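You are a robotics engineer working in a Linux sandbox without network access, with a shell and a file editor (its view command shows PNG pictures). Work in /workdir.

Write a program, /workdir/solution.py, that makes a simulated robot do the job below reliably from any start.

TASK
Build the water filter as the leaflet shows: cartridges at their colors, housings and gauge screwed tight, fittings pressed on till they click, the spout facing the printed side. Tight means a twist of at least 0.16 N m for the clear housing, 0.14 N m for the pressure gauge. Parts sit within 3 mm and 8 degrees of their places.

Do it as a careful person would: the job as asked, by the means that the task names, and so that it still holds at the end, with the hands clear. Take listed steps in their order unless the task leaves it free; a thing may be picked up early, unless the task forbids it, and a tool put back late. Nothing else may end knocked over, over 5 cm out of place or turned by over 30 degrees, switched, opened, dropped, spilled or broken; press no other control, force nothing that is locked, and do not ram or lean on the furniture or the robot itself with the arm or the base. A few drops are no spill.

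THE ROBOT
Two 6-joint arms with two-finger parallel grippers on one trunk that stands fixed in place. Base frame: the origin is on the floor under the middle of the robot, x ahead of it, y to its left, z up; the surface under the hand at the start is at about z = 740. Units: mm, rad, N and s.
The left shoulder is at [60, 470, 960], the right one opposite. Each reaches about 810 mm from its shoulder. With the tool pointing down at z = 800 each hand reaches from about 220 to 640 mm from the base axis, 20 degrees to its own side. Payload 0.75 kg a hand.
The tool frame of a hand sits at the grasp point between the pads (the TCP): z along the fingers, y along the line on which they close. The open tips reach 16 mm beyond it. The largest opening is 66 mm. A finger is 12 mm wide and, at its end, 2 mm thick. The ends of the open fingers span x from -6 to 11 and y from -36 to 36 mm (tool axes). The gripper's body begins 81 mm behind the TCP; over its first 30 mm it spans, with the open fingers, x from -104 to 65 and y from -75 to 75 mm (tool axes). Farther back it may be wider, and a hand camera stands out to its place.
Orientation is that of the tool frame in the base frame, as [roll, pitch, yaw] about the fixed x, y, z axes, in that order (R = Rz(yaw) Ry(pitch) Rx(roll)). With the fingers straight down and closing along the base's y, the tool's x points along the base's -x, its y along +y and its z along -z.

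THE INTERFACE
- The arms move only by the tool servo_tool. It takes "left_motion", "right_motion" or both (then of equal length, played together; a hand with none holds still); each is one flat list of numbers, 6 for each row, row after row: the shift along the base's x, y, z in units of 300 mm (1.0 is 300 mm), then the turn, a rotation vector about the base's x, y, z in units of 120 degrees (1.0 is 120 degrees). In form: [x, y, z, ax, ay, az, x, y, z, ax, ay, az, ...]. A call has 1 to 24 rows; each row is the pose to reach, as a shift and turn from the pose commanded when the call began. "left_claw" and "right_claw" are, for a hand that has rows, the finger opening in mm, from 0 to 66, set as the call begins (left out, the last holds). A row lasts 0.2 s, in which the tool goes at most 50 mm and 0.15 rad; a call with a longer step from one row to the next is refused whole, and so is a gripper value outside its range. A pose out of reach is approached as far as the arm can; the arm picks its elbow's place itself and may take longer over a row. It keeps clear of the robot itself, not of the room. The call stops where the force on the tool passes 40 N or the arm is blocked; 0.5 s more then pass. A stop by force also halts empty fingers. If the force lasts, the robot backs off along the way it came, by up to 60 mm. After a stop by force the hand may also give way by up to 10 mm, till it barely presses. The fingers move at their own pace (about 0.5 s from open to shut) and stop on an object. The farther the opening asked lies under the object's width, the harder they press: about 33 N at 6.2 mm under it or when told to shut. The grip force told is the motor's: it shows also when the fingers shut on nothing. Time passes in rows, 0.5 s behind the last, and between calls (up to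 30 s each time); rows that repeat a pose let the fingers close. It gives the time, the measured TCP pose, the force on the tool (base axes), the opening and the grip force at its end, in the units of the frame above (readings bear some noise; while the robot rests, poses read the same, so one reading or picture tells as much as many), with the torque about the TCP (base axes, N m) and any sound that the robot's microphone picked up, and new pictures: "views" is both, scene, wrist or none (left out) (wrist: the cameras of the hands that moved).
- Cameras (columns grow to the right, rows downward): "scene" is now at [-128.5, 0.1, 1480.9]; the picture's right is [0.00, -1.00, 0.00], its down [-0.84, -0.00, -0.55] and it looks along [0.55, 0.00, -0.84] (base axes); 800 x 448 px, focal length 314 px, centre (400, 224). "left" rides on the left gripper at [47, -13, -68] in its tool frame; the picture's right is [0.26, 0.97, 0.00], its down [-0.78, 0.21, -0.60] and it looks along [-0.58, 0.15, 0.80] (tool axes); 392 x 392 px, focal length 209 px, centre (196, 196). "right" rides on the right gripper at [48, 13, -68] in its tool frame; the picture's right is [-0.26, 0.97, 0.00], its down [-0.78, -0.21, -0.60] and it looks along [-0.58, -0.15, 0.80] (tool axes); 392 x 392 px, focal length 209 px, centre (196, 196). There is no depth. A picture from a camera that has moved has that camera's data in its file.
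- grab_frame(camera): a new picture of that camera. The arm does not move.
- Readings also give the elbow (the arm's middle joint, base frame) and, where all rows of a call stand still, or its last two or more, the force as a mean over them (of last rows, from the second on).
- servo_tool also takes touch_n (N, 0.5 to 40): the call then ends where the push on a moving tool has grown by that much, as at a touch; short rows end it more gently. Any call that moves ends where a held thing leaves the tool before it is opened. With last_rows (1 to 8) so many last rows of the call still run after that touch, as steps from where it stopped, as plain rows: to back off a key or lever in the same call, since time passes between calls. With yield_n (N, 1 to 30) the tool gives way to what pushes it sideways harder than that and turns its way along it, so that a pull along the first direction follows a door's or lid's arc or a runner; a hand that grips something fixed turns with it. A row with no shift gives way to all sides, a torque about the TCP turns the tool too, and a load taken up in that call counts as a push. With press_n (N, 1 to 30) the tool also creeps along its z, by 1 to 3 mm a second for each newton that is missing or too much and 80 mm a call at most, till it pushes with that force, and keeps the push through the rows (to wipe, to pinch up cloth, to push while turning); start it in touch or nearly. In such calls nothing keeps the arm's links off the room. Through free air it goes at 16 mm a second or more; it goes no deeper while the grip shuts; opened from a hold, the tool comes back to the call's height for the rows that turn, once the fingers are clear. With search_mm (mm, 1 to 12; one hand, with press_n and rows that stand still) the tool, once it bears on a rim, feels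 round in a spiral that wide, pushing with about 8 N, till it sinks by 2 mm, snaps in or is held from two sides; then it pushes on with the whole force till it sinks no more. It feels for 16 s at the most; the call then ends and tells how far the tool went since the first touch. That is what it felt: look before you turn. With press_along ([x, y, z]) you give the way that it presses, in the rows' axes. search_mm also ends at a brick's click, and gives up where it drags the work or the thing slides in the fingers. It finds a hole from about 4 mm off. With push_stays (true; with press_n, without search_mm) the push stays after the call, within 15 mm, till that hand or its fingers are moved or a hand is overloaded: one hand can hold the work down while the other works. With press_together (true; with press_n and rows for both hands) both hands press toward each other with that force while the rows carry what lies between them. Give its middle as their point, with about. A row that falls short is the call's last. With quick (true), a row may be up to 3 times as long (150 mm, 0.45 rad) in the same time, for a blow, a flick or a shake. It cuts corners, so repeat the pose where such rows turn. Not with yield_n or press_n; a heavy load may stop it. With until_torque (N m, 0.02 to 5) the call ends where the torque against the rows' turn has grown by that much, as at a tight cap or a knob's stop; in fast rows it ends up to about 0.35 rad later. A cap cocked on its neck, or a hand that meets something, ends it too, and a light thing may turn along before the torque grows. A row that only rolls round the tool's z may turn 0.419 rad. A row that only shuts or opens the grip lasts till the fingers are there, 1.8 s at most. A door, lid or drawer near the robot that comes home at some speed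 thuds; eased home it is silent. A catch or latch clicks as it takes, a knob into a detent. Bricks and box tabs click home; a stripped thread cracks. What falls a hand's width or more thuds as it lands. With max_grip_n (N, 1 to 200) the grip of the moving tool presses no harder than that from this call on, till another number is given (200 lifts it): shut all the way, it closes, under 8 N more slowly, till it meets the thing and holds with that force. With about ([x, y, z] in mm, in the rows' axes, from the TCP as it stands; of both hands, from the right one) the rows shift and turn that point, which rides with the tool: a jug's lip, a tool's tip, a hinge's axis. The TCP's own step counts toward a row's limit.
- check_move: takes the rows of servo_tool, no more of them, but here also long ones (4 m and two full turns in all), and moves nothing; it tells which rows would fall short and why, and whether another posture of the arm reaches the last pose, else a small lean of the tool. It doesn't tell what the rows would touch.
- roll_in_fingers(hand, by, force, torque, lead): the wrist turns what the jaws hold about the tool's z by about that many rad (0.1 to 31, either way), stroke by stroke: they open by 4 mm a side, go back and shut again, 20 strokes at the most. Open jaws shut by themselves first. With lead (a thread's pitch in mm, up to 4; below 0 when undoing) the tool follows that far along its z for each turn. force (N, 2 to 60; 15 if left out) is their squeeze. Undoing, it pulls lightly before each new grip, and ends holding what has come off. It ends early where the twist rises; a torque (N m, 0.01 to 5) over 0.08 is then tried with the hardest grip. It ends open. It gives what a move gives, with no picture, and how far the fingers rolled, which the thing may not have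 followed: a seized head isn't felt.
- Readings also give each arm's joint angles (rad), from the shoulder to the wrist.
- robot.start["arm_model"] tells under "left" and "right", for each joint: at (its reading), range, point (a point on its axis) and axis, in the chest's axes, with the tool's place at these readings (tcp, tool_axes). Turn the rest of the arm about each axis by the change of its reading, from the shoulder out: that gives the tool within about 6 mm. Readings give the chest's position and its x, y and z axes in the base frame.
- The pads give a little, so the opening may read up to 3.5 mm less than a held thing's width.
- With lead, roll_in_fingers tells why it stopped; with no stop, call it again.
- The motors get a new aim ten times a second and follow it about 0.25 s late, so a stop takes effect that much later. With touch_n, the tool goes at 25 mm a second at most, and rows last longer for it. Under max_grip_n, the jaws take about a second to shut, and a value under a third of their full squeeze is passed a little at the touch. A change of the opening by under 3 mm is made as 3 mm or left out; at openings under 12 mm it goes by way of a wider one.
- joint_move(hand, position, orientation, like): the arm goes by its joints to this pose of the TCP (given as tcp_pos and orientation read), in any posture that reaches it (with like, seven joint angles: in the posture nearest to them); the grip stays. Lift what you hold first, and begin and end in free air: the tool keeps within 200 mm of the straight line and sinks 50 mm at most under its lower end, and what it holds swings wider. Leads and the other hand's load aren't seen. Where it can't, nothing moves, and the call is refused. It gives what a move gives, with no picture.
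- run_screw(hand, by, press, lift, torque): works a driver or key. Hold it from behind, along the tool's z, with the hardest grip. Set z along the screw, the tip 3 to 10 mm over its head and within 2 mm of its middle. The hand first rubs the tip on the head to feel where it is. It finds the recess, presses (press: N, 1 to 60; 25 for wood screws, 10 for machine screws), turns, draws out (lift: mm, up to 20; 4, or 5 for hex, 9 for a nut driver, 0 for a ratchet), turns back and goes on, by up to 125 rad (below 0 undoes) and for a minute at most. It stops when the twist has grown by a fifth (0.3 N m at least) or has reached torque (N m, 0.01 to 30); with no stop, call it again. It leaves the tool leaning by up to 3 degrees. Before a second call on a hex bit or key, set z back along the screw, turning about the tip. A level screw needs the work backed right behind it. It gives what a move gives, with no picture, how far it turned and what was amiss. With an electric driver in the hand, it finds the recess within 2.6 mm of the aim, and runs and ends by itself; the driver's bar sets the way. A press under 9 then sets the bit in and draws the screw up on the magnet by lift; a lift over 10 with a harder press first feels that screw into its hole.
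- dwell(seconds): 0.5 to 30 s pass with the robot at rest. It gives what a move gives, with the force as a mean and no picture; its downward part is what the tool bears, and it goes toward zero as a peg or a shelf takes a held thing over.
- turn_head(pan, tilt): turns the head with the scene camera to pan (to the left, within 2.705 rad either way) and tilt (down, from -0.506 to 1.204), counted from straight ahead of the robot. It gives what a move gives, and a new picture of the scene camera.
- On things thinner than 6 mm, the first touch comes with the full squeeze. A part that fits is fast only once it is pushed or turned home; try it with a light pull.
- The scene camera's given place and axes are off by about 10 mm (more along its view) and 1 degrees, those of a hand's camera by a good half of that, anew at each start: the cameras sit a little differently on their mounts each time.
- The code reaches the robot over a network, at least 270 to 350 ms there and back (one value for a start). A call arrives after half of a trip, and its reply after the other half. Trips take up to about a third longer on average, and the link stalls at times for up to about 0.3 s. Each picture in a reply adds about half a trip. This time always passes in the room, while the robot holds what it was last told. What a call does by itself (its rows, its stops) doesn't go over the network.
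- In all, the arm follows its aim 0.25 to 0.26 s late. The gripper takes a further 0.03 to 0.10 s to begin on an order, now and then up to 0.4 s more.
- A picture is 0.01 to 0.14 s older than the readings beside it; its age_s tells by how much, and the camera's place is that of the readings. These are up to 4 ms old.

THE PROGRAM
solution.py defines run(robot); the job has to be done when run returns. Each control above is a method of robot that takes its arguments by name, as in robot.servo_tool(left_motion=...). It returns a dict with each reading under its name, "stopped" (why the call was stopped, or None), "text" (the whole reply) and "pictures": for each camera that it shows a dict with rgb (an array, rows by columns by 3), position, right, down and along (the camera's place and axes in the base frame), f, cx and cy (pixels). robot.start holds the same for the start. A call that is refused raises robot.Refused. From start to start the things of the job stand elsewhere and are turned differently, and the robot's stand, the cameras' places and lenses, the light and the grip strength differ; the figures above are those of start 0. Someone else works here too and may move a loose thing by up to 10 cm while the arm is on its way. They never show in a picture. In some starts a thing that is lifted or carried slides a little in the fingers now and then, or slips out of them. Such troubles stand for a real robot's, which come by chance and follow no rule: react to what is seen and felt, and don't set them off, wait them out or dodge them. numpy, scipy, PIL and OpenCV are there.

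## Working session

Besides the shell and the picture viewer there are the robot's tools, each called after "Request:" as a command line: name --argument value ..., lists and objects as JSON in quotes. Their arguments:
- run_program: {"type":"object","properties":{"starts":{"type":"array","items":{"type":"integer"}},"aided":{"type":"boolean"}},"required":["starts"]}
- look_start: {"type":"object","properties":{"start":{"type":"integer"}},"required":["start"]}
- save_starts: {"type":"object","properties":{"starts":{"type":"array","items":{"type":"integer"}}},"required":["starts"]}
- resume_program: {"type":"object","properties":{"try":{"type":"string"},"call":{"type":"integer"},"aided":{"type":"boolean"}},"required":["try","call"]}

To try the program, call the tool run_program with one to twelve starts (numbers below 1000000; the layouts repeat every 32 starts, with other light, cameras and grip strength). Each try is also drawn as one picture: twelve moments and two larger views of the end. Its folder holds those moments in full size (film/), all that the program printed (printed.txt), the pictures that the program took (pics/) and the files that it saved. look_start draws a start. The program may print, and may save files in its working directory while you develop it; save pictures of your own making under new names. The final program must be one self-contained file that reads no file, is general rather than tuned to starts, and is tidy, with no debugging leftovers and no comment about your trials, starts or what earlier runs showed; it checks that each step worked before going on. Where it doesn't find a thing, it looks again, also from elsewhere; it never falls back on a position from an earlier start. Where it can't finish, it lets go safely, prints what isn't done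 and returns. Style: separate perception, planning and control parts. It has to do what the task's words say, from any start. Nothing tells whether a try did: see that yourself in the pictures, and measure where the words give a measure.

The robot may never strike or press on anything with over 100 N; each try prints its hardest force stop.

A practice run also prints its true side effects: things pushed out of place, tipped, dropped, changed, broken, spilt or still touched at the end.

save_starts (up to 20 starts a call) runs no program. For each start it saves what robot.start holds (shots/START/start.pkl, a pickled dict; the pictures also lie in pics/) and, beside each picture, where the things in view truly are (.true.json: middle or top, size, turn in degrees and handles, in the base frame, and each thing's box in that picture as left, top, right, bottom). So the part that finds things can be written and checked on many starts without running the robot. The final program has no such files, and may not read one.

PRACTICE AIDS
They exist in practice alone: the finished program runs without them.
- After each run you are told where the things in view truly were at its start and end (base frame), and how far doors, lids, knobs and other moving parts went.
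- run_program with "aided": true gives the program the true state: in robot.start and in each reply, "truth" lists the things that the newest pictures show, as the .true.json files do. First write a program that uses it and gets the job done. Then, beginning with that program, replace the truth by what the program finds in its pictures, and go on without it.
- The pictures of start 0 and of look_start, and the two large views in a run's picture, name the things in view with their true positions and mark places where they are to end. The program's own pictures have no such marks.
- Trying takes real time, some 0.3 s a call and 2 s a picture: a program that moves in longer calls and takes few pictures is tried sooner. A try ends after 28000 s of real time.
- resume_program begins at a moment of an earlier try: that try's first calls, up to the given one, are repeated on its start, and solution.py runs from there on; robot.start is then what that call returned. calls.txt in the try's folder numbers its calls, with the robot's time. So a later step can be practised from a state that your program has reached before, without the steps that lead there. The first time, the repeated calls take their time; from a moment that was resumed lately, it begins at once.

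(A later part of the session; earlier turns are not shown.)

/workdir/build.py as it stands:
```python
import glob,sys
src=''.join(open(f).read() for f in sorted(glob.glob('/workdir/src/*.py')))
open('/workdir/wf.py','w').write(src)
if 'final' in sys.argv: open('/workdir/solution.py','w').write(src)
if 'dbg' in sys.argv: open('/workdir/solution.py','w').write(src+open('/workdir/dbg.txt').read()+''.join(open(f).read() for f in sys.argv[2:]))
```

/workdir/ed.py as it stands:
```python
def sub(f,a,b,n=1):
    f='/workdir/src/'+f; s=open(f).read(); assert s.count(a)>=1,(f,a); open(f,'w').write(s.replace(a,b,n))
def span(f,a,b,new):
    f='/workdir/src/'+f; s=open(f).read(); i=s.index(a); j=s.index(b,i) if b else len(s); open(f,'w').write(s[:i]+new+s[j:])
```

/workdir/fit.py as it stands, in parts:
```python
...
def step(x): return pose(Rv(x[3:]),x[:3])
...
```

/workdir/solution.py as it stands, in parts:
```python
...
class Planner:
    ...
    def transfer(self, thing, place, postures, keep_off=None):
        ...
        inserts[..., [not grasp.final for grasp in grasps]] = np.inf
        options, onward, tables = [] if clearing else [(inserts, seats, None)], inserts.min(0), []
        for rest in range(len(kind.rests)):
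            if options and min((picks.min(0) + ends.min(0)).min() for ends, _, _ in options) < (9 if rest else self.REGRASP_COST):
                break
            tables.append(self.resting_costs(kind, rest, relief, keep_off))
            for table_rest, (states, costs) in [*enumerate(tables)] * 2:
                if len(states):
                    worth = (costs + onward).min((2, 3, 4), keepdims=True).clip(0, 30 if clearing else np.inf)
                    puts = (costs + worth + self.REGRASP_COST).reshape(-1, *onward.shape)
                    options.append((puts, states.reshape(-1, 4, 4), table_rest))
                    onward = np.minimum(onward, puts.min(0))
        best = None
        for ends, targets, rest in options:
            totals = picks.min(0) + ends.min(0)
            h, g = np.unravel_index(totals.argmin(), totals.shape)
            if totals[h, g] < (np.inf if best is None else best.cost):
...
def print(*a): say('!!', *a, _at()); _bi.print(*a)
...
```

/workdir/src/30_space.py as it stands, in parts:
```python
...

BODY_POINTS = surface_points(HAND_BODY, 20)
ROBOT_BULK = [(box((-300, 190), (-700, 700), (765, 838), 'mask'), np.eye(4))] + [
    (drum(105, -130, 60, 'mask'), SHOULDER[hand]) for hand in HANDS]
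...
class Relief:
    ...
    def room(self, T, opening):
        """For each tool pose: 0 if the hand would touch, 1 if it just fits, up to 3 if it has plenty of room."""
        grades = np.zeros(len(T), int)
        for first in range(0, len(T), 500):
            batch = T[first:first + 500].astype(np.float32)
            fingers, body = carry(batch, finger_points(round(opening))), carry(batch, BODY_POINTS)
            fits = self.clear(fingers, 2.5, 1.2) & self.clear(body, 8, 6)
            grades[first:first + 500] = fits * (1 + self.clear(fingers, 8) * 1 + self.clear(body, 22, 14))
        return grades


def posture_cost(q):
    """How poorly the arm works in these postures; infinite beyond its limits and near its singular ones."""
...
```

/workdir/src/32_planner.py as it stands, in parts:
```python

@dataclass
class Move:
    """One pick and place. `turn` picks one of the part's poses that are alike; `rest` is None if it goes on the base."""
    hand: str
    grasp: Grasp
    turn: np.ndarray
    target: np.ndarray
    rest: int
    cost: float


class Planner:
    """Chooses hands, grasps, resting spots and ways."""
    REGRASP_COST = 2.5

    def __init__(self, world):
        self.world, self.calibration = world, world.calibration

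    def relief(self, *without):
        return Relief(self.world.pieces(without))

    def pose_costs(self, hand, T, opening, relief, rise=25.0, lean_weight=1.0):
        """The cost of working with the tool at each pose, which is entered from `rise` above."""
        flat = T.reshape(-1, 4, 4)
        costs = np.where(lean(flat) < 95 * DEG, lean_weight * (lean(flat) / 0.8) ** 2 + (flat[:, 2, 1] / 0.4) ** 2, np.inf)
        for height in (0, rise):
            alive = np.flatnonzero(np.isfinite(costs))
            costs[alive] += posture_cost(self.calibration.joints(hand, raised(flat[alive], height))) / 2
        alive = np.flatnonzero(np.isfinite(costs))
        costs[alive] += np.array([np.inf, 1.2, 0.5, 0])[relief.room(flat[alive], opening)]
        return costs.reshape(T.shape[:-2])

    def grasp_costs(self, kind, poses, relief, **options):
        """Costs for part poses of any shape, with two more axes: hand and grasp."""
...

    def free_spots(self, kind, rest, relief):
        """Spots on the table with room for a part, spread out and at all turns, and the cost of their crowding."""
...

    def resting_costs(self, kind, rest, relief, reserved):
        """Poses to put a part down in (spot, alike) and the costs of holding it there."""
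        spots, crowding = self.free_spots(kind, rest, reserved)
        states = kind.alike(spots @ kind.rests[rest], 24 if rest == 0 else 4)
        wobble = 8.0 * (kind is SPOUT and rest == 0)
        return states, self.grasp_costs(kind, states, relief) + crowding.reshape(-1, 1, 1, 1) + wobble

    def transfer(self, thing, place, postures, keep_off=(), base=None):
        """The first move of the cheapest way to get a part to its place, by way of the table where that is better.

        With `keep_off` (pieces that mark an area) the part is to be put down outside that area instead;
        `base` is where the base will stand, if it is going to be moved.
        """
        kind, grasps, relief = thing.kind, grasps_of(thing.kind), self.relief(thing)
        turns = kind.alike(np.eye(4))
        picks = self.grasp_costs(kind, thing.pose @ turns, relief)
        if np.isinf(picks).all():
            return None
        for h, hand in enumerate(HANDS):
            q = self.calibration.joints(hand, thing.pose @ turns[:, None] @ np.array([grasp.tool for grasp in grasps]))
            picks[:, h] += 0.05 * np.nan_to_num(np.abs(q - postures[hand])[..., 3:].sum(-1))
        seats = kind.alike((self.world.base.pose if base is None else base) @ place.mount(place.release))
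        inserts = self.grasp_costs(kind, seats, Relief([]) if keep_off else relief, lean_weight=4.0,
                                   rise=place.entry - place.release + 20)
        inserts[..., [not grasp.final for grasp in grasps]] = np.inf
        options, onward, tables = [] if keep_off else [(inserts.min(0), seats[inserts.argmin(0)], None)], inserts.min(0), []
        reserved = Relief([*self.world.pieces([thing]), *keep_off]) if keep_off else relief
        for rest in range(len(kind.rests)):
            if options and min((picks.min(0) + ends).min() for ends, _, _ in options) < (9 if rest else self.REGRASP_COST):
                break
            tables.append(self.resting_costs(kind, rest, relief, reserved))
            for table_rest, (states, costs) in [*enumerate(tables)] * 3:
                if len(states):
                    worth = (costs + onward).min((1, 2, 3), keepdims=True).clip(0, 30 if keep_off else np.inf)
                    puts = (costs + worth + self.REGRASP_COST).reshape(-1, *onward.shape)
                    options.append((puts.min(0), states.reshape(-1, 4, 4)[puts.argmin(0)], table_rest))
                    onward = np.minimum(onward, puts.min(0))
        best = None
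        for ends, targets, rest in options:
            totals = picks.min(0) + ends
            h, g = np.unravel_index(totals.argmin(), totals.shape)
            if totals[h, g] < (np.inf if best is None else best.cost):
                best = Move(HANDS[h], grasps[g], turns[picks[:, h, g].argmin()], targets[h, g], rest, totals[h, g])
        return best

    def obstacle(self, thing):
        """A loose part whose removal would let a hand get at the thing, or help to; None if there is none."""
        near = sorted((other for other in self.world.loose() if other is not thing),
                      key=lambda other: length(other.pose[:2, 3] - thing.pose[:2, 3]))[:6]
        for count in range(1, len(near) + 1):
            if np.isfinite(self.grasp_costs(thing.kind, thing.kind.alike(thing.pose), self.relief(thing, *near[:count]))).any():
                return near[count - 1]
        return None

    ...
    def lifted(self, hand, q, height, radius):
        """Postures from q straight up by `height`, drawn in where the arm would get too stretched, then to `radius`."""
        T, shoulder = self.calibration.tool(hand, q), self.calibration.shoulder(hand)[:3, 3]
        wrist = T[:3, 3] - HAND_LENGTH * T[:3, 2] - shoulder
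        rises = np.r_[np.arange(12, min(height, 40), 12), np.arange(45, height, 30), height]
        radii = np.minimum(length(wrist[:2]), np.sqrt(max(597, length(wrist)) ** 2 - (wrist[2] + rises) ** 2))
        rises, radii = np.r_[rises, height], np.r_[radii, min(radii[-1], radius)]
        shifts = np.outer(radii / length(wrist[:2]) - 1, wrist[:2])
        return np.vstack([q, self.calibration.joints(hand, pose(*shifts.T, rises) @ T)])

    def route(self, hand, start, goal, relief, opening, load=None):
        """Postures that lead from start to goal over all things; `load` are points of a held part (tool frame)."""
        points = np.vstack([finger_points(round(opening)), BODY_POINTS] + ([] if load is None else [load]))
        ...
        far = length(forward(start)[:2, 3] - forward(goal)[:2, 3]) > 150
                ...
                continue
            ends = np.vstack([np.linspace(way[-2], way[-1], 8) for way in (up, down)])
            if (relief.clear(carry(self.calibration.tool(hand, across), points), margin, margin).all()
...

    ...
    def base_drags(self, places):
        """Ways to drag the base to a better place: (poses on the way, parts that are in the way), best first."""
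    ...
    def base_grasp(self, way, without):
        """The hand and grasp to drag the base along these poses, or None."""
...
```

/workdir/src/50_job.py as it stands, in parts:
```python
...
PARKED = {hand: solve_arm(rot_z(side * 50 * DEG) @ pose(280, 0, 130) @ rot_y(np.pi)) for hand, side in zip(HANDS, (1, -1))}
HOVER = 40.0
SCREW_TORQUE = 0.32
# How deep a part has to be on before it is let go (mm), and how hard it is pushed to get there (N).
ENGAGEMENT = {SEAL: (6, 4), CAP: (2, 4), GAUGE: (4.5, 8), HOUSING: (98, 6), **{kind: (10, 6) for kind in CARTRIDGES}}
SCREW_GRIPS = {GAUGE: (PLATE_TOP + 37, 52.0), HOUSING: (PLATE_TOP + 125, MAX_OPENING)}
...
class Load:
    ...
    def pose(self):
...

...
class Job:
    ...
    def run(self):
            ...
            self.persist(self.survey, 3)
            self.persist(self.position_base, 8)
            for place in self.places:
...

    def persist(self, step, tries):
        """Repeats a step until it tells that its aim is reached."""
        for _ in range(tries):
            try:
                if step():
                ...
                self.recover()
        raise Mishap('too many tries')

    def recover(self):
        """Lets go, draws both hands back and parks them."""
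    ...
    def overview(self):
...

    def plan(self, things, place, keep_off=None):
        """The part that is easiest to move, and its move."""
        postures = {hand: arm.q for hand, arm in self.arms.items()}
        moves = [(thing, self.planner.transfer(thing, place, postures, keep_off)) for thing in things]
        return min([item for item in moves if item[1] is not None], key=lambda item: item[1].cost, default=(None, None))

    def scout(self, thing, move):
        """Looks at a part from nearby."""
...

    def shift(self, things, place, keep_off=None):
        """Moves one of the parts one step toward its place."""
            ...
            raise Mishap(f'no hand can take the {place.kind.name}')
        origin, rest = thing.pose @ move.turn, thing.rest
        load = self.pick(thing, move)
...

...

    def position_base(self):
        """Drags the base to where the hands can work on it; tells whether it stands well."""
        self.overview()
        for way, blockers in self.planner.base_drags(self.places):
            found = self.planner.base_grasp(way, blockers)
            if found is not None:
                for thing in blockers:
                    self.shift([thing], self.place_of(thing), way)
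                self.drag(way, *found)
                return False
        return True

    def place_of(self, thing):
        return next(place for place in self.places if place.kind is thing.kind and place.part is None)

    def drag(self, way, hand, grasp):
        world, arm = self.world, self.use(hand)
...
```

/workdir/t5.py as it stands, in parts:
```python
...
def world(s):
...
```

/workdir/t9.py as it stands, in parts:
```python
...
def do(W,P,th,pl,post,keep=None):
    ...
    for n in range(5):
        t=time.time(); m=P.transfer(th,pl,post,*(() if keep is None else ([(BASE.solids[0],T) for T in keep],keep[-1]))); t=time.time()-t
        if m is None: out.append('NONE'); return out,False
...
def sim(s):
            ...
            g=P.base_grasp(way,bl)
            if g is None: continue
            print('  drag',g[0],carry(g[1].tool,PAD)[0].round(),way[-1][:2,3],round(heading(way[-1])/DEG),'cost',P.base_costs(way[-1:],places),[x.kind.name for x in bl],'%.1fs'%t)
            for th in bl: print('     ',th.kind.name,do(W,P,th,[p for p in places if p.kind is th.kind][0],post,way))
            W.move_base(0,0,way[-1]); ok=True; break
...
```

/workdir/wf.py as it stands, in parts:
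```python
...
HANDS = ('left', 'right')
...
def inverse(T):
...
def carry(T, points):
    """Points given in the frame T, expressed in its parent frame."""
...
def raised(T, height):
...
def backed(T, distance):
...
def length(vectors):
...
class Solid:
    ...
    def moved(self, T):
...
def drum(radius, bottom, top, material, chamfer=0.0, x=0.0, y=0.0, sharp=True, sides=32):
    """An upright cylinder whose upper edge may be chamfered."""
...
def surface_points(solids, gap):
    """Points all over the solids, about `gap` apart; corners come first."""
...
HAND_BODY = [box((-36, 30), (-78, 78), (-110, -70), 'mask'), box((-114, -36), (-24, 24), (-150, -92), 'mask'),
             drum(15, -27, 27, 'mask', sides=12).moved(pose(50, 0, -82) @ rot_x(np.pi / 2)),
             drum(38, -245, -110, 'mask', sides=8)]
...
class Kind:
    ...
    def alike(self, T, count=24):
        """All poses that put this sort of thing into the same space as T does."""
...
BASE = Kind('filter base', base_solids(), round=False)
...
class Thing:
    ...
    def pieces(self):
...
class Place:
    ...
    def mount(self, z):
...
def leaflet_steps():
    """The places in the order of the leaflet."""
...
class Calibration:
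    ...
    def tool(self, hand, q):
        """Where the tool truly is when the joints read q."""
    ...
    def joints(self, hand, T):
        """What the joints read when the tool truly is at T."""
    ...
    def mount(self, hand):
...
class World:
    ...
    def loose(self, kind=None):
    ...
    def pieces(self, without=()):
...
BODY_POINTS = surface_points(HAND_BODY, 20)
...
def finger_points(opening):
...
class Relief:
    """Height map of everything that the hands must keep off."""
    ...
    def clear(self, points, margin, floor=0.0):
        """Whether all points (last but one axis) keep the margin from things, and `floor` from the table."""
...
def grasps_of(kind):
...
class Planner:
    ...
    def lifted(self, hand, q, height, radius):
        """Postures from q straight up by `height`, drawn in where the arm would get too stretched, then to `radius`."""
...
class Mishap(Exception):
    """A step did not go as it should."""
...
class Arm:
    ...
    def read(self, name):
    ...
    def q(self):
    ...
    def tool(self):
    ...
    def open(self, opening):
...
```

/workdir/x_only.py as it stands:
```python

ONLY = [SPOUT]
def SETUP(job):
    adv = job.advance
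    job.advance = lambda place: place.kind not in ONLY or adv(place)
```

```bash
cd /workdir; python3 - <<'E'
from ed import *
f='32_planner.py'
sub(f,'''class Planner:
''','''@dataclass
class Clearing:
    """An area that a part is to be put out of, marked by pieces, and the pose that the base is going to have."""
    pieces: list
    base: np.ndarray


def built(base, places):
    """The pieces of a base at this pose that carries the parts of these places."""
    return [(solid, base) for solid in BASE.solids] + [
        (solid, base @ place.mount(place.lodge)) for place in places for solid in place.kind.solids]


class Planner:
''')
sub(f,"def resting_costs(self, kind, rest, relief, reserved):","def resting_costs(self, kind, rest, relief):")
sub(f,"self.free_spots(kind, rest, reserved)","self.free_spots(kind, rest, relief)")
span(f,"    def transfer(","        turns = kind.alike",'''    def transfer(self, thing, place, postures, clearing=None):
        """The first move of the cheapest way to get a part to its place, by way of the table where that is better.

        With a clearing, that move has to end on the table, outside of it.
        """
        kind, grasps, relief = thing.kind, grasps_of(thing.kind), self.relief(thing)
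''')
span(f,"        seats = kind.alike(","        for rest in range(len",'''        seats = kind.alike((clearing.base if clearing else self.world.base.pose) @ place.mount(place.release))
        inserts = self.grasp_costs(kind, seats, Relief([]) if clearing else relief, lean_weight=4.0,
                                   rise=place.entry - place.release + 20)
        inserts[..., [not grasp.final for grasp in grasps]] = np.inf
        onward, tables = inserts.min(0), []
        options = [] if clearing else [(onward, seats[inserts.argmin(0)], None)]
        if clearing:
            relief = Relief(self.world.pieces([thing]) + clearing.pieces)
''')
sub(f,"self.resting_costs(kind, rest, relief, reserved)","self.resting_costs(kind, rest, relief)")
sub(f,"30 if keep_off else","30 if clearing else")
sub(f,'''    def obstacle(self, thing):''','''    def can_take(self, thing, relief):
        return np.isfinite(self.grasp_costs(thing.kind, thing.kind.alike(thing.pose), relief)).any()

    def hemmed_in(self, base, places):
        """The loose parts that the base, standing at this pose, would keep the hands from when their turn comes."""
        last = {place.kind: k for k, place in enumerate(places)}
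        return [thing for thing in self.world.loose() if length(thing.pose[:2, 3] - base[:2, 3]) < 380
                and not self.can_take(thing, Relief(self.world.leaflet.pieces + built(base, places[:last[thing.kind]])))]

    def obstacle(self, thing):''')
sub(f,"if np.isfinite(self.grasp_costs(thing.kind, thing.kind.alike(thing.pose), self.relief(thing, *near[:count]))).any():","if self.can_take(thing, self.relief(thing, *near[:count])):")
f='50_job.py'
sub(f,"def plan(self, things, place, keep_off=None):","def plan(self, things, place, clearing):")
sub(f,"place, postures, keep_off))","place, postures, clearing))")
span(f,"    def shift(","        origin, rest =",'''    def shift(self, things, place, clearing=None, depth=2):
        """Moves one of the parts one step toward its place, or else something that keeps the hands from them."""
        thing, move = self.plan(things, place, clearing)
        if move is not None:
            self.scout(thing, move)
            thing, move = self.plan([thing], place, clearing)
        if move is None:
            for thing in things if depth else []:
                obstacle, base = self.planner.obstacle(thing), clearing.base if clearing else self.world.base.pose
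                if obstacle is not None:
                    area = [(drum(170, 0, 1, 'mask'), thing.spot)] + (clearing.pieces if clearing else built(base, self.places))
                    return self.shift([obstacle], self.place_of(obstacle), Clearing(area, base), depth - 1)
            raise Mishap(f'no hand can take the {place.kind.name}')
''')
span(f,"    def position_base(","    def place_of(",'''    def position_base(self):
        """Drags the base to where the hands can work on it and makes room around it; tells whether all stands well."""
        self.overview()
        drags = ((way, blockers, self.planner.base_grasp(way, blockers)) for way, blockers in self.planner.base_drags(self.places))
        way, blockers, hold = next((drag for drag in drags if drag[2] is not None), ([self.world.base.pose], [], None))
        blockers += [thing for thing in self.planner.hemmed_in(way[-1], self.places) if thing not in blockers]
        clearing = Clearing([(BASE.solids[0], T) for T in way] + built(way[-1], self.places), way[-1])
        for thing in blockers:
            before = thing.pose
            while thing.pose is before:
                self.shift([thing], self.place_of(thing), clearing)
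        if hold is not None:
            self.drag(way, *hold)
        return hold is None

''')
s=open('/workdir/t9.py').read()
s=s.replace("*(() if keep is None else ([(BASE.solids[0],T) for T in keep],keep[-1]))","None if keep is None else Clearing([(BASE.solids[0],T) for T in keep]+built(keep[-1],leaflet_steps()),keep[-1])")
s=s.replace("            if g is None: continue\n","            if g is None: continue\n            bl=bl+[x for x in P.hemmed_in(way[-1],places) if x not in bl]\n")
open('/workdir/t9.py','w').write(s)
E
python3 build.py; (timeout 550 python3 t17.py 1 4 9 10 > /tmp/a.txt 2>&1 &) ; sleep 2; timeout 550 python3 t17.py 6 7 8 0 > /tmp/b.txt 2>&1; sleep 25; cat /tmp/a.txt /tmp/b.txt | cut -c1-250
```

```text
start 1 base [474.52 -20.44] 90 cost [66.35]
  drag right 0.0 [374.52 -20.44] 90 cost [13.6] ['green flow knob', 'inlet elbow', 'rubber seal'] 2.4s
      green flow knob (['l c2.5 z14 lean0>0 r0 (0s)'], True)
      inlet elbow (['r c6.8 z20 lean30>59 r0 (1s)'], True)
      rubber seal (['r c2.8 z7 lean10>10 r0 (0s)'], True)
    spout at [ 443.4  -357.82] 117 rest 1
   spout           r c15.9 z15 lean15>15 r1 (2s) | l c10.3 z15 lean18>18 r1 (2s) | l c7.3 z14 lean41>54 rNone (1s)
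start 4 base [522.18 123.13] -92 cost [80.87]
  drag left 0.0 [506.52 216.96] -122 cost [12.14] ['orange cartridge'] 2.3s
      orange cartridge (['l c2.5 z72 lean0>0 r0 (0s)'], True)
    spout at [ 362.87 -348.96] 27 rest 1
   spout           r c8.3 z14 lean43>54 rNone (1s)
start 9 base [498.96  -8.32] -176 cost [225.84]
  drag left 0.0 [388.62 120.69] 84 cost [17.22] ['blue cap'] 2.9s
      blue cap (['l c2.6 z16 lean0>0 r0 (0s)'], True)
    WHY inlet elbow [ 688.23 -178.15] -72 rest 1 ['all 0/inf', 'noleaf 0/inf', 'onlyleaf 2/1.2', 'none 2/1.2'] obst ('clear housing', array([ 551.17, -211.58])) leafx [ -41.19 -205.86]
   inlet elbow     NONE
  missing spout
start 10 base [442.68   0.31] 106 cost [64.36]
  drag left 0.0 [381.43  61.2 ] 66 cost [12.5] [] 2.2s
    WHY blue cap [606.9  -25.14] 0 rest 0 ['all 0/inf', 'noleaf 0/inf', 'onlyleaf 15/1.2', 'none 15/1.2'] obst ('clear housing', array([ 601.25, -140.84])) leafx [-76.06  97.08]
   blue cap        NONE
    spout at [ 399.1 -427. ] 180 rest 1
   spout           r c13.4 z15 lean15>15 r1 (2s) | l c8.6 z14 lean43>54 rNone (1s)
start 6 base [371.28 -16.61] 120 cost [17.13]
  drag right 0.0 [368.63  -8.62] 50 cost [7.31] [] 2.6s
    spout at [ 320.54 -424.77] 9 rest 1
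   spout           r c17.3 z15 lean30>30 r1 (2s) | l c11.1 z15 lean3>3 r1 (2s) | l c7.9 z14 lean43>54 rNone (1s)
start 7 base [407.11  -3.07] -90 cost [37.81]
  drag right 0.0 [367.11 -43.07] -90 cost [14.64] ['clear housing', 'rubber seal'] 2.7s
      clear housing (['r c7.8 z119 lean30>59 r0 NOLOOK (1s)'], True)
      rubber seal (['l c4.0 z8 lean29>29 r0 (0s)'], True)
    spout at [ 441.35 -430.38] 72 rest 1
   spout           r c7.5 z14 lean41>54 rNone (1s)
start 8 base [488.4   49.22] 69 cost [82.9]
  drag left 0.0 [366.24  24.84] 59 cost [4.41] [] 2.0s
    spout at [ 383.93 -287.37] 171 rest 1
   spout           r c15.0 z15 lean18>18 r1 (2s) | l c10.0 z15 lean18>18 r1 (2s) | l c7.0 z14 lean41>54 rNone (1s)
start 0 base [436.98  56.94] -90 cost [57.98]
  drag left 0.0 [438.66 146.52] -110 cost [11.68] [] 2.4s
   clear housing   l c8.7 z119 lean41>59 r0 NOR2 (1s) | l c0.5 z119 lean10>10 rNone (0s) | screw l 300
    spout at [ 414.37 -352.11] -162 rest 1
   spout           r c9.8 z14 lean43>54 rNone (2s)
```

```bash
cd /workdir; python3 - <<'E'
from ed import *
f='50_job.py'
span(f,"        blockers += [thing for","    def place_of(",'''        blockers += self.planner.hemmed_in(way[-1], self.places)
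        if blockers:
            area = [(BASE.solids[0], T) for T in way] + built(way[-1], self.places)
            self.shift(blockers[:1], self.place_of(blockers[0]), Clearing(area, way[-1]))
        elif hold is not None:
            self.drag(way, *hold)
        return hold is None and not blockers

''')
sub(f,"self.persist(self.position_base, 8)","self.persist(self.position_base, 16)")
E
cat > t20.py <<'E'
from t9 import *
import t9
R=Planner.route
def route(self,hand,start,goal,relief,opening,load=None):
    r=R(self,hand,start,goal,relief,opening,load)
    if r is None:
        print('NOROUTE',hand,start,goal)
        points = np.vstack([finger_points(round(opening)), BODY_POINTS] + ([] if load is None else [load]))
        lowest = [carry(self.calibration.tool(hand, q), points)[:, 2].min() for q in (start, goal)]
        for radius in (600,300):
          for h in (60,120,180,240):
            up, down = (self.lifted(hand, q, max(740+h - z, 0), radius) for q, z in zip((start, goal), lowest))
            across = np.linspace(up[-1], down[-1], 30)
            print(radius,h,up[-1],down[-1],'q5',up[:,4].min().round(2),down[:,4].min().round(2),relief.clear(carry(self.calibration.tool(hand, across), points), 12, 12).sum())
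    return r
Planner.route=route; t9.V=False
for s in sys.argv[1:]: sim(int(s))
E
python3 t20.py 0
```

```text
start 0 base [436.98  56.94] -90 cost [57.98]
  drag left 0.0 [438.66 146.52] -110 cost [11.68] [] 2.4s
NOROUTE left [-0.76  1.18  0.71  0.13  0.57  0.73] [-0.13  0.52  1.83 -0.5   1.75 -0.45]
600 60 [-0.76  1.07  0.71  0.12  0.67  0.75] [-0.13  0.43  1.82 -0.52  1.83 -0.51] q5 0.57 1.75 5
600 120 [-0.76  1.01  0.62  0.11  0.82  0.76] [-0.13  0.32  1.76 -0.54  1.98 -0.6 ] q5 0.57 1.75 14
600 180 [-0.76  0.95  0.55  0.1   0.96  0.77] [-0.13  0.24  1.66 -0.59  2.12 -0.72] q5 0.57 1.75 19
600 240 [-0.76  0.85  0.55  0.1   1.06  0.78] [-0.13  0.2   1.52 -0.67  2.27 -0.86] q5 0.57 1.75 30
300 60 [-0.76  0.25  2.3   2.84  0.16 -1.99] [-0.13  0.15  2.28 -0.5   1.68 -0.41] q5 0.16 1.68 13
300 120 [-0.76  0.07  2.26  0.5   0.13  0.35] [-0.13 -0.    2.22 -0.52  1.86 -0.52] q5 0.13 1.75 14
300 180 [-0.76 -0.06  2.17  0.19  0.34  0.67] [-0.13 -0.11  2.11 -0.56  2.04 -0.65] q5 0.34 1.75 26
300 240 [-0.76 -0.14  2.05  0.14  0.55  0.73] [-0.13 -0.17  1.97 -0.64  2.21 -0.8 ] q5 0.55 1.75 30
   clear housing   l c8.7 z119 lean41>59 r0 NOR2 (1s) | l c0.5 z119 lean10>10 rNone (0s) | screw l 300
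   spout           r c9.8 z14 lean43>54 rNone (2s)
```

```bash
cd /workdir; python3 - <<'E'
from ed import *
f='30_space.py'
sub(f,"BODY_POINTS = surface_points(HAND_BODY, 20)\n","HOVER = 40.0\nBODY_POINTS = surface_points(HAND_BODY, 20)\nAPPROACH_POINTS = surface_points(HAND_BODY + [solid.moved(pose(z=-HOVER)) for solid in HAND_BODY], 22)\n")
sub(f,"carry(batch, BODY_POINTS)","carry(batch, APPROACH_POINTS)")
sub(f,'"""For each tool pose: 0 if the hand would touch, 1','"""For each tool pose: 0 if the hand would touch on its way in, 1')
sub('50_job.py',"HOVER = 40.0\n","")
f='32_planner.py'
sub(f,'''        for height in (0, rise):
            alive = np.flatnonzero(np.isfinite(costs))
            costs[alive] += posture_cost(self.calibration.joints(hand, raised(flat[alive], height))) / 2
''','''        for height, back in ((0, 0), (rise, 0), (4, HOVER)):
            alive = np.flatnonzero(np.isfinite(costs))
            costs[alive] += posture_cost(self.calibration.joints(hand, raised(backed(flat[alive], back), height))) / 3
''')
sub(f,"        return np.vstack([q, self.calibration.joints(hand, pose(*shifts.T, rises) @ T)])",
"""        way = np.vstack([q, self.calibration.joints(hand, pose(*shifts.T, rises) @ T)])
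        way[:, 4] = way[:, 4].clip(None, max(q[4], MOST_WRIST_BEND))
        return way""")
sub(f,"ends = np.vstack([np.linspace(way[-2], way[-1], 8) for way in (up, down)])",
"ends = np.vstack([part for way in (up, down) for part in (np.linspace(way[-2], way[-1], 8), way[way[:, 4] == MOST_WRIST_BEND])])")
sub(f,'''

@dataclass
class Move:''','''

MOST_WRIST_BEND = 2.12


@dataclass
class Move:''')
sub(f,"        self.world, self.calibration = world, world.calibration\n","        self.world, self.calibration = world, world.calibration\n        self.dice, self.restlessness = np.random.default_rng(0), 0.0\n")
sub(f,'''    """Chooses hands, grasps, resting spots and ways."""''','''    """Chooses hands, grasps, resting spots and ways. `restlessness` blurs the costs, so that what failed is not repeated."""''')
sub(f,"        alive = np.flatnonzero(np.isfinite(costs))\n        costs[alive] += np.array([np.inf, 1.2, 0.5, 0])[relief.room(flat[alive], opening)]\n",
"        alive = np.flatnonzero(np.isfinite(costs))\n        costs[alive] += np.array([np.inf, 1.2, 0.5, 0])[relief.room(flat[alive], opening)]\n        costs += self.restlessness * (self.dice.random() + self.dice.random(len(costs)))\n")
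span(f,"        best = None\n        for ends, targets","    def can_take(",'''        totals = picks.min(0) + np.reshape([ends for ends, _, _ in options], (-1, *onward.shape))
        for k, h, g in np.argwhere(np.isfinite(totals))[np.argsort(totals[np.isfinite(totals)])[:20]]:
            _, targets, rest = options[k]
            hand, tool, turn = HANDS[h], grasps[g].tool, turns[picks[:, h, g].argmin()]
            over = raised(targets[h, g], 20 if rest is not None else place.entry - place.release + 15)
            if self.route(hand, *self.calibration.joints(hand, np.array([thing.pose @ turn, over]) @ tool), around,
                          grasps[g].width, carry(inverse(tool), kind.skin)) is not None:
                return Move(hand, grasps[g], turn, targets[h, g], rest, totals[k, h, g])
        return None

''')
sub(f,"        kind, grasps, relief = thing.kind, grasps_of(thing.kind), self.relief(thing)\n        turns = kind.alike(np.eye(4))\n        picks = self.grasp_costs(kind, thing.pose @ turns, relief)",
"        kind, grasps, around = thing.kind, grasps_of(thing.kind), self.relief(thing)\n        turns = kind.alike(np.eye(4))\n        picks = self.grasp_costs(kind, thing.pose @ turns, around)")
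sub(f,"Relief([]) if clearing else relief, lean_weight","Relief([]) if clearing else around, lean_weight")
sub(f,"        if clearing:\n            relief = Relief(self.world.pieces([thing]) + clearing.pieces)\n","        relief = Relief(self.world.pieces([thing]) + clearing.pieces) if clearing else around\n")
f='50_job.py'
span(f,"        for _ in range(tries):\n            try:","        raise Mishap('too many",'''        self.planner.restlessness = 0.0
        for _ in range(tries):
            try:
                if step():
                    return
            except Mishap as mishap:
                print('Trying again:', mishap)
                self.planner.restlessness += 0.5
                self.recover()
''')
E
python3 build.py; (timeout 550 python3 t17.py 1 2 3 > /tmp/a.txt 2>&1 &) ; sleep 2; timeout 550 python3 t17.py 0 7 12 > /tmp/b.txt 2>&1; sleep 25; cat /tmp/a.txt /tmp/b.txt | cut -c1-250;  python3 build.py dbg x_only.py
```

```text
start 1 base [474.52 -20.44] 90 cost [66.36]
  drag right 0.0 [374.52 -20.44] 90 cost [13.59] ['green flow knob', 'inlet elbow', 'rubber seal'] 2.5s
      green flow knob (['l c2.5 z14 lean0>0 r0 (0s)'], True)
      inlet elbow (['r c6.8 z20 lean30>59 r0 (1s)'], True)
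      rubber seal (['r c2.7 z7 lean10>10 r0 (0s)'], True)
    spout at [ 443.4  -357.82] 117 rest 1
   spout           r c15.8 z15 lean15>15 r1 (2s) | l c10.4 z15 lean18>18 r1 (2s) | l c7.3 z14 lean41>54 rNone (1s)
start 2 base [485.15  24.99] -12 cost [200.66]
  drag left 0.0 [394.79  37.36] 58 cost [9.85] ['inlet elbow', 'rubber seal'] 2.0s
      inlet elbow (['l c11.0 z20 lean0>0 r2 (3s)'], True)
      rubber seal (['l c2.6 z7 lean0>0 r0 (0s)'], True)
    spout at [ 459.02 -296.01] 45 rest 1
   spout           r c17.7 z15 lean30>30 r1 (2s) | l c10.8 z15 lean18>18 r1 (2s) | l c7.2 z14 lean41>54 rNone (1s)
start 3 base [426.57 -39.67] 175 cost [142.67]
  drag right 0.0 [349.83  20.79] 65 cost [6.71] ['blue cap', 'inlet elbow'] 3.2s
      blue cap (['l c2.9 z16 lean9>9 r0 (0s)'], True)
      inlet elbow (['r c5.4 z20 lean50>40 r0 (1s)'], True)
    spout at [ 359.31 -402.6 ] -126 rest 1
   spout           r c12.6 z15 lean18>18 r1 (2s) | l c8.4 z14 lean43>54 rNone (1s)
start 0 base [436.98  56.94] -90 cost [57.97]
  drag left 0.0 [438.66 146.52] -110 cost [11.69] [] 2.7s
    spout at [ 414.37 -352.11] -162 rest 1
   spout           r c9.8 z14 lean43>54 rNone (2s)
start 7 base [407.11  -3.07] -90 cost [37.8]
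  drag right 0.0 [367.11 -43.07] -90 cost [14.61] ['clear housing', 'rubber seal'] 2.8s
      clear housing (['r c7.9 z119 lean33>59 r0 (1s)'], True)
      rubber seal (['l c4.3 z8 lean29>29 r0 (0s)'], True)
    spout at [ 441.35 -430.38] 72 rest 1
   spout           r c7.5 z14 lean41>54 rNone (1s)
start 12 base [460.23  54.56] -90 cost [70.65]
  drag left 0.0 [422. 185.] -70 cost [13.7] ['orange cartridge', 'blue cap'] 2.6s
      orange cartridge (['l c2.6 z72 lean0>0 r0 (0s)'], True)
      blue cap (['l c4.4 z17 lean29>29 r0 (0s)'], True)
    spout at [ 326.42 -441.79] -108 rest 1
   spout           r c7.3 z14 lean41>54 rNone (1s)
```

Request:
run_program --starts '[0,3,7,14,15,16]' --aided true

```text
start 0: the program ran to its end; ended at 895 s after 499 calls; force stops 5, the hardest at 82 N; side effects: none; picture: runs/028_start0/film.png
truly, at the start (base frame, mm): filter base middle [432.0, 57.0, 775.0], turned -90.0 degrees; rubber seal middle [306.0, 459.0, 744.0], turned -147.0 degrees; white cartridge middle [601.0, 367.0, 785.0], turned 104.0 degrees; blue centering cap middle [289.0, 189.0, 748.0], turned -48.0 degrees; rubber seal middle [408.0, 413.0, 744.0], turned 44.0 degrees; black cartridge middle [635.0, 476.0, 785.0], turned 85.0 degrees; blue centering cap middle [351.0, 335.0, 748.0], turned -115.0 degrees; rubber seal middle [271.0, 365.0, 744.0], turned 120.0 degrees; orange cartridge middle [609.0, 170.0, 785.0], turned -153.0 degrees; blue centering cap middle [513.0, 328.0, 748.0], turned 21.0 degrees; inlet elbow middle [235.0, 102.0, 749.0], turned -106.0 degrees; red port cap middle [288.0, 48.0, 749.0], turned -126.0 degrees; green flow knob middle [309.0, -224.0, 751.0], turned -172.0 degrees; pressure gauge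 middle [396.0, -260.0, 756.0], turned 146.0 degrees; clear housing middle [599.0, -63.0, 768.0], turned 103.0 degrees; clear housing middle [666.0, -195.0, 768.0], turned -10.0 degrees
truly, at the end (base frame, mm): filter base middle [412.0, 144.0, 775.0], turned -109.0 degrees; rubber seal middle [306.0, 459.0, 744.0], turned -147.0 degrees; white cartridge middle [601.0, 367.0, 785.0], turned 104.0 degrees; blue centering cap middle [289.0, 189.0, 748.0], turned -48.0 degrees; rubber seal middle [408.0, 413.0, 744.0], turned 44.0 degrees; black cartridge middle [635.0, 476.0, 785.0], turned 85.0 degrees; blue centering cap middle [351.0, 335.0, 748.0], turned -115.0 degrees; rubber seal middle [271.0, 365.0, 744.0], turned 120.0 degrees; orange cartridge middle [609.0, 170.0, 785.0], turned -153.0 degrees; blue centering cap middle [513.0, 328.0, 748.0], turned 21.0 degrees; inlet elbow middle [235.0, 102.0, 749.0], turned -106.0 degrees; red port cap middle [288.0, 48.0, 749.0], turned -126.0 degrees; green flow knob middle [309.0, -224.0, 751.0], turned -172.0 degrees; pressure gauge middle [396.0, -260.0, 756.0], turned 146.0 degrees; clear housing middle [599.0, -63.0, 768.0], turned 103.0 degrees; clear housing middle [666.0, -195.0, 768.0], turned -10.0 degrees
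Trying again: stopped in row 2 (right hand): the force on the tool passed its limit at 51 N (the readings are from after the stop); the commanded pose is now the measured one
Trying again: stopped in row 2 (left hand): the force on the tool passed its limit at 40 N (the readings are from after the stop); the commanded pose is now the measured one
Trying again: the spout does not click
Trying again: stopped in row 2 (left hand): the force on the tool passed its limit at 40 N (the readings are from after the stop); the commanded pose is now the measured one
Trying again: the spout does not click
Trying again: the spout does not click
Trying again: stopped in row 2 (right hand): the force on the tool passed its limit at 82 N (the readings are from after the stop); the commanded pose is now the measured one
Trying again: stopped in row 2 (left hand): the force on the tool passed its limit at 44 N (the readings are from after the stop); the commanded pose is now the measured one
Trying again: the spout does not click
Not done: inlet elbow, red port cap, green flow knob, pressure gauge, rubber seal of stage 1, rubber seal of stage 2, rubber seal of stage 3, white cartridge of stage 1, black cartridge of stage 2, orange cartridge of stage 3, blue cap of stage 1, blue cap of stage 2, blue cap of stage 3, clear housing of stage 1, clear housing of stage 2, clear housing of stage 3

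start 3: the program ran to its end; ended at 442 s after 186 calls; force stops 0; side effects: none; picture: runs/028_start3/film.png
truly, at the start (base frame, mm): filter base middle [429.0, -41.0, 775.0], turned 175.0 degrees; rubber seal middle [589.0, 182.0, 744.0], turned -179.0 degrees; white cartridge middle [389.0, 231.0, 785.0], turned -54.0 degrees; blue centering cap middle [269.0, 103.0, 748.0], turned 14.0 degrees; rubber seal middle [426.0, 349.0, 744.0], turned -48.0 degrees; black cartridge middle [266.0, 304.0, 785.0], turned 88.0 degrees; blue centering cap middle [523.0, 255.0, 748.0], turned -27.0 degrees; rubber seal middle [272.0, 230.0, 744.0], turned 73.0 degrees; orange cartridge middle [497.0, 165.0, 785.0], turned -12.0 degrees; blue centering cap middle [518.0, 345.0, 748.0], turned -41.0 degrees; inlet elbow middle [361.0, -155.0, 749.0], turned -10.0 degrees; red port cap middle [245.0, -256.0, 749.0], turned 28.0 degrees; green flow knob middle [288.0, -187.0, 751.0], turned -142.0 degrees; pressure gauge middle [502.0, -337.0, 756.0], turned -65.0 degrees; clear housing middle [554.0, -209.0, 768.0], turned 50.0 degrees; clear housing middle [651.0, -329.0, 768.0], turned -170.0 degrees
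truly, at the end (base frame, mm): filter base middle [354.0, 31.0, 775.0], turned 90.0 degrees; white cartridge middle [389.0, 231.0, 785.0], turned -54.0 degrees; blue centering cap middle [462.0, 600.0, 748.0], turned 73.0 degrees; rubber seal middle [426.0, 349.0, 744.0], turned -48.0 degrees; black cartridge middle [266.0, 304.0, 785.0], turned 88.0 degrees; blue centering cap middle [523.0, 255.0, 748.0], turned -27.0 degrees; rubber seal middle [272.0, 230.0, 744.0], turned 73.0 degrees; orange cartridge middle [497.0, 165.0, 785.0], turned -12.0 degrees; blue centering cap middle [518.0, 345.0, 748.0], turned -41.0 degrees; inlet elbow middle [294.0, -595.0, 755.0], turned -40.0 degrees; red port cap middle [245.0, -256.0, 749.0], turned 28.0 degrees; green flow knob middle [288.0, -187.0, 751.0], turned -142.0 degrees; pressure gauge middle [502.0, -337.0, 756.0], turned -65.0 degrees; clear housing middle [554.0, -209.0, 768.0], turned 50.0 degrees; clear housing middle [651.0, -329.0, 768.0], turned -170.0 degrees; clear housing middle [591.0, -437.0, 768.0], turned 156.0 degrees
Trying again: the spout is not where it was
Trying again: no hand can take the spout
Trying again: no hand can take the spout
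Trying again: no hand can take the spout
Trying again: no hand can take the spout
Trying again: no hand can take the spout
Trying again: no hand can take the spout
Trying again: no hand can take the spout
Trying again: no hand can take the spout
Trying again: no hand can take the spout
Trying again: no hand can take the spout
Trying again: no hand can take the spout
Trying again: no hand can take the spout
Giving up: too many tries
Not done: inlet elbow, red port cap, green flow knob, pressure gauge, rubber seal of stage 1, rubber seal of stage 2, rubber seal of stage 3, white cartridge of stage 1, black cartridge of stage 2, orange cartridge of stage 3, blue cap of stage 1, blue cap of stage 2, blue cap of stage 3, clear housing of stage 1, clear housing of stage 2, clear housing of stage 3, spout

start 7: the program ran to its end; ended at 376 s after 173 calls; force stops 0; side effects: none; picture: runs/028_start7/film.png
truly, at the start (base frame, mm): filter base middle [405.0, 0.0, 775.0], turned -90.0 degrees; rubber seal middle [210.0, -20.0, 744.0], turned -129.0 degrees; white cartridge middle [536.0, 408.0, 785.0], turned -148.0 degrees; blue centering cap middle [279.0, 168.0, 748.0], turned -92.0 degrees; rubber seal middle [531.0, 56.0, 744.0], turned -39.0 degrees; black cartridge middle [395.0, 480.0, 785.0], turned 50.0 degrees; blue centering cap middle [249.0, 53.0, 748.0], turned -30.0 degrees; rubber seal middle [426.0, 308.0, 744.0], turned 46.0 degrees; orange cartridge middle [444.0, 224.0, 785.0], turned -64.0 degrees; blue centering cap middle [362.0, 215.0, 748.0], turned 117.0 degrees; inlet elbow middle [261.0, -419.0, 749.0], turned 130.0 degrees; red port cap middle [271.0, -88.0, 749.0], turned -156.0 degrees; green flow knob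 middle [237.0, -156.0, 751.0], turned -91.0 degrees; pressure gauge middle [379.0, -280.0, 756.0], turned 125.0 degrees; clear housing middle [477.0, -238.0, 768.0], turned 79.0 degrees; clear housing middle [603.0, -324.0, 768.0], turned -46.0 degrees
truly, at the end (base frame, mm): filter base middle [365.0, -41.0, 775.0], turned -91.0 degrees; rubber seal middle [210.0, -20.0, 744.0], turned -129.0 degrees; white cartridge middle [536.0, 408.0, 785.0], turned -148.0 degrees; blue centering cap middle [279.0, 168.0, 748.0], turned -92.0 degrees; rubber seal middle [531.0, 56.0, 744.0], turned -39.0 degrees; black cartridge middle [395.0, 480.0, 785.0], turned 50.0 degrees; blue centering cap middle [249.0, 53.0, 748.0], turned -30.0 degrees; rubber seal middle [426.0, 308.0, 744.0], turned 46.0 degrees; orange cartridge middle [444.0, 224.0, 785.0], turned -64.0 degrees; blue centering cap middle [362.0, 215.0, 748.0], turned 117.0 degrees; inlet elbow middle [261.0, -419.0, 749.0], turned 130.0 degrees; red port cap middle [271.0, -88.0, 749.0], turned -156.0 degrees; green flow knob middle [237.0, -156.0, 751.0], turned -91.0 degrees; pressure gauge middle [379.0, -280.0, 756.0], turned 125.0 degrees; clear housing middle [239.0, 253.0, 805.0], turned -82.0 degrees; clear housing middle [603.0, -324.0, 768.0], turned -46.0 degrees
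Not done: inlet elbow, red port cap, green flow knob, pressure gauge, rubber seal of stage 1, rubber seal of stage 2, rubber seal of stage 3, white cartridge of stage 1, black cartridge of stage 2, orange cartridge of stage 3, blue cap of stage 1, blue cap of stage 2, blue cap of stage 3, clear housing of stage 1, clear housing of stage 2, clear housing of stage 3

start 14: the program ran to its end; ended at 251 s after 90 calls; force stops 0; side effects: none; picture: runs/028_start14/film.png
truly, at the start (base frame, mm): filter base middle [318.0, -28.0, 775.0], turned -83.0 degrees; rubber seal middle [443.0, 195.0, 744.0], turned -82.0 degrees; white cartridge middle [368.0, 220.0, 785.0], turned 138.0 degrees; blue centering cap middle [262.0, 246.0, 748.0], turned 66.0 degrees; rubber seal middle [300.0, 332.0, 744.0], turned -113.0 degrees; black cartridge middle [489.0, 301.0, 785.0], turned -2.0 degrees; blue centering cap middle [624.0, 293.0, 748.0], turned 125.0 degrees; rubber seal middle [609.0, 380.0, 744.0], turned 165.0 degrees; orange cartridge middle [496.0, 144.0, 785.0], turned -179.0 degrees; blue centering cap middle [499.0, 410.0, 748.0], turned -9.0 degrees; inlet elbow middle [473.0, -370.0, 749.0], turned 90.0 degrees; red port cap middle [343.0, -220.0, 749.0], turned -88.0 degrees; green flow knob middle [267.0, -296.0, 751.0], turned -30.0 degrees; pressure gauge middle [388.0, -283.0, 756.0], turned -39.0 degrees; clear housing middle [498.0, -151.0, 768.0], turned 101.0 degrees; clear housing middle [489.0, -295.0, 805.0], turned -87.0 degrees
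truly, at the end (base frame, mm): filter base middle [337.0, -8.0, 775.0], turned -83.0 degrees; rubber seal middle [443.0, 195.0, 744.0], turned -82.0 degrees; white cartridge middle [368.0, 220.0, 785.0], turned 138.0 degrees; blue centering cap middle [262.0, 246.0, 748.0], turned 66.0 degrees; rubber seal middle [300.0, 332.0, 744.0], turned -113.0 degrees; black cartridge middle [489.0, 301.0, 785.0], turned -2.0 degrees; blue centering cap middle [624.0, 293.0, 748.0], turned 125.0 degrees; rubber seal middle [609.0, 380.0, 744.0], turned 165.0 degrees; orange cartridge middle [496.0, 144.0, 785.0], turned -179.0 degrees; blue centering cap middle [499.0, 410.0, 748.0], turned -9.0 degrees; inlet elbow middle [473.0, -370.0, 749.0], turned 90.0 degrees; red port cap middle [343.0, -220.0, 749.0], turned -88.0 degrees; green flow knob middle [267.0, -296.0, 751.0], turned -30.0 degrees; pressure gauge middle [388.0, -283.0, 756.0], turned -39.0 degrees; clear housing middle [498.0, -151.0, 768.0], turned 101.0 degrees; clear housing middle [489.0, -295.0, 805.0], turned -87.0 degrees
Trying again: no hand can take the spout
Trying again: no hand can take the spout
Trying again: no hand can take the spout
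Trying again: no hand can take the spout
Trying again: no hand can take the spout
Trying again: no hand can take the spout
Trying again: no hand can take the spout
Trying again: no hand can take the spout
Trying again: no hand can take the spout
Trying again: no hand can take the spout
Trying again: no hand can take the spout
Trying again: no hand can take the spout
Trying again: no hand can take the spout
Trying again: no hand can take the spout
Giving up: too many tries
Not done: inlet elbow, red port cap, green flow knob, pressure gauge, rubber seal of stage 1, rubber seal of stage 2, rubber seal of stage 3, white cartridge of stage 1, black cartridge of stage 2, orange cartridge of stage 3, blue cap of stage 1, blue cap of stage 2, blue cap of stage 3, clear housing of stage 1, clear housing of stage 2, clear housing of stage 3, spout

start 15: the program ran to its end; ended at 245 s after 87 calls; force stops 0; side effects: none; picture: runs/028_start15/film.png
truly, at the start (base frame, mm): filter base middle [389.0, 25.0, 775.0], turned -85.0 degrees; rubber seal middle [254.0, 138.0, 744.0], turned 90.0 degrees; white cartridge middle [489.0, 358.0, 785.0], turned 5.0 degrees; blue centering cap middle [249.0, -38.0, 748.0], turned -164.0 degrees; rubber seal middle [338.0, 282.0, 744.0], turned -156.0 degrees; black cartridge middle [516.0, 516.0, 785.0], turned 87.0 degrees; blue centering cap middle [428.0, 237.0, 748.0], turned 22.0 degrees; rubber seal middle [283.0, 376.0, 744.0], turned -114.0 degrees; orange cartridge middle [519.0, 253.0, 785.0], turned -68.0 degrees; blue centering cap middle [235.0, 82.0, 748.0], turned 88.0 degrees; inlet elbow middle [239.0, -187.0, 749.0], turned 96.0 degrees; red port cap middle [528.0, -24.0, 749.0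], turned 28.0 degrees; green flow knob middle [532.0, -200.0, 751.0], turned -150.0 degrees; pressure gauge middle [354.0, -305.0, 756.0], turned 163.0 degrees; clear housing middle [423.0, -221.0, 768.0], turned 173.0 degrees; clear housing middle [535.0, -363.0, 768.0], turned -43.0 degrees
truly, at the end (base frame, mm): filter base middle [368.0, 24.0, 775.0], turned -84.0 degrees; rubber seal middle [254.0, 138.0, 744.0], turned 90.0 degrees; white cartridge middle [489.0, 358.0, 785.0], turned 5.0 degrees; blue centering cap middle [249.0, -38.0, 748.0], turned -164.0 degrees; rubber seal middle [338.0, 282.0, 744.0], turned -156.0 degrees; black cartridge middle [516.0, 516.0, 785.0], turned 87.0 degrees; blue centering cap middle [428.0, 237.0, 748.0], turned 22.0 degrees; rubber seal middle [283.0, 376.0, 744.0], turned -114.0 degrees; orange cartridge middle [519.0, 253.0, 785.0], turned -68.0 degrees; blue centering cap middle [235.0, 82.0, 748.0], turned 88.0 degrees; inlet elbow middle [239.0, -187.0, 749.0], turned 96.0 degrees; red port cap middle [528.0, -24.0, 749.0], turned 28.0 degrees; green flow knob middle [532.0, -200.0, 751.0], turned -150.0 degrees; pressure gauge middle [354.0, -305.0, 756.0], turned 163.0 degrees; clear housing middle [423.0, -221.0, 768.0], turned 173.0 degrees; clear housing middle [535.0, -363.0, 768.0], turned -43.0 degrees
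Trying again: no hand can take the spout
Trying again: no hand can take the spout
Trying again: no hand can take the spout
Trying again: no hand can take the spout
Trying again: no hand can take the spout
Trying again: no hand can take the spout
Trying again: no hand can take the spout
Trying again: no hand can take the spout
Trying again: no hand can take the spout
Trying again: no hand can take the spout
Trying again: no hand can take the spout
Trying again: no hand can take the spout
Trying again: no hand can take the spout
Trying again: no hand can take the spout
Giving up: too many tries
Not done: inlet elbow, red port cap, green flow knob, pressure gauge, rubber seal of stage 1, rubber seal of stage 2, rubber seal of stage 3, white cartridge of stage 1, black cartridge of stage 2, orange cartridge of stage 3, blue cap of stage 1, blue cap of stage 2, blue cap of stage 3, clear housing of stage 1, clear housing of stage 2, clear housing of stage 3, spout

start 16: the program ran to its end; ended at 439 s after 213 calls; force stops 0; side effects: none; picture: runs/028_start16/film.png
truly, at the start (base frame, mm): filter base middle [459.0, 88.0, 775.0], turned -59.0 degrees; rubber seal middle [268.0, 98.0, 744.0], turned 179.0 degrees; white cartridge middle [370.0, 439.0, 785.0], turned -162.0 degrees; blue centering cap middle [287.0, 511.0, 748.0], turned 72.0 degrees; rubber seal middle [375.0, 293.0, 744.0], turned -5.0 degrees; black cartridge middle [497.0, 390.0, 785.0], turned 89.0 degrees; blue centering cap middle [362.0, 538.0, 748.0], turned -109.0 degrees; rubber seal middle [508.0, 460.0, 744.0], turned -54.0 degrees; orange cartridge middle [471.0, 304.0, 785.0], turned -40.0 degrees; blue centering cap middle [286.0, 440.0, 748.0],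 turned 83.0 degrees; inlet elbow middle [369.0, -379.0, 749.0], turned 102.0 degrees; red port cap middle [392.0, -118.0, 749.0], turned -99.0 degrees; green flow knob middle [267.0, 40.0, 751.0], turned -132.0 degrees; pressure gauge middle [304.0, -170.0, 756.0], turned 56.0 degrees; clear housing middle [624.0, -130.0, 768.0], turned 6.0 degrees; clear housing middle [667.0, -224.0, 768.0], turned -179.0 degrees
truly, at the end (base frame, mm): filter base middle [398.0, 191.0, 775.0], turned -63.0 degrees; rubber seal middle [268.0, 98.0, 744.0], turned 179.0 degrees; white cartridge middle [370.0, 439.0, 785.0], turned -162.0 degrees; blue centering cap middle [287.0, 511.0, 748.0], turned 72.0 degrees; rubber seal middle [476.0, 598.0, 744.0], turned 130.0 degrees; black cartridge middle [497.0, 390.0, 785.0], turned 89.0 degrees; blue centering cap middle [362.0, 538.0, 748.0], turned -109.0 degrees; rubber seal middle [508.0, 460.0, 744.0], turned -54.0 degrees; orange cartridge middle [471.0, 304.0, 785.0], turned -40.0 degrees; blue centering cap middle [286.0, 440.0, 748.0], turned 83.0 degrees; inlet elbow middle [369.0, -379.0, 749.0], turned 102.0 degrees; red port cap middle [392.0, -118.0, 749.0], turned -99.0 degrees; green flow knob middle [267.0, 40.0, 751.0], turned -132.0 degrees; pressure gauge middle [304.0, -170.0, 756.0], turned 56.0 degrees; clear housing middle [624.0, -130.0, 768.0], turned 6.0 degrees; clear housing middle [667.0, -224.0, 768.0], turned -179.0 degrees
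Not done: inlet elbow, red port cap, green flow knob, pressure gauge, rubber seal of stage 1, rubber seal of stage 2, rubber seal of stage 3, white cartridge of stage 1, black cartridge of stage 2, orange cartridge of stage 3, blue cap of stage 1, blue cap of stage 2, blue cap of stage 3, clear housing of stage 1, clear housing of stage 2, clear housing of stage 3
```

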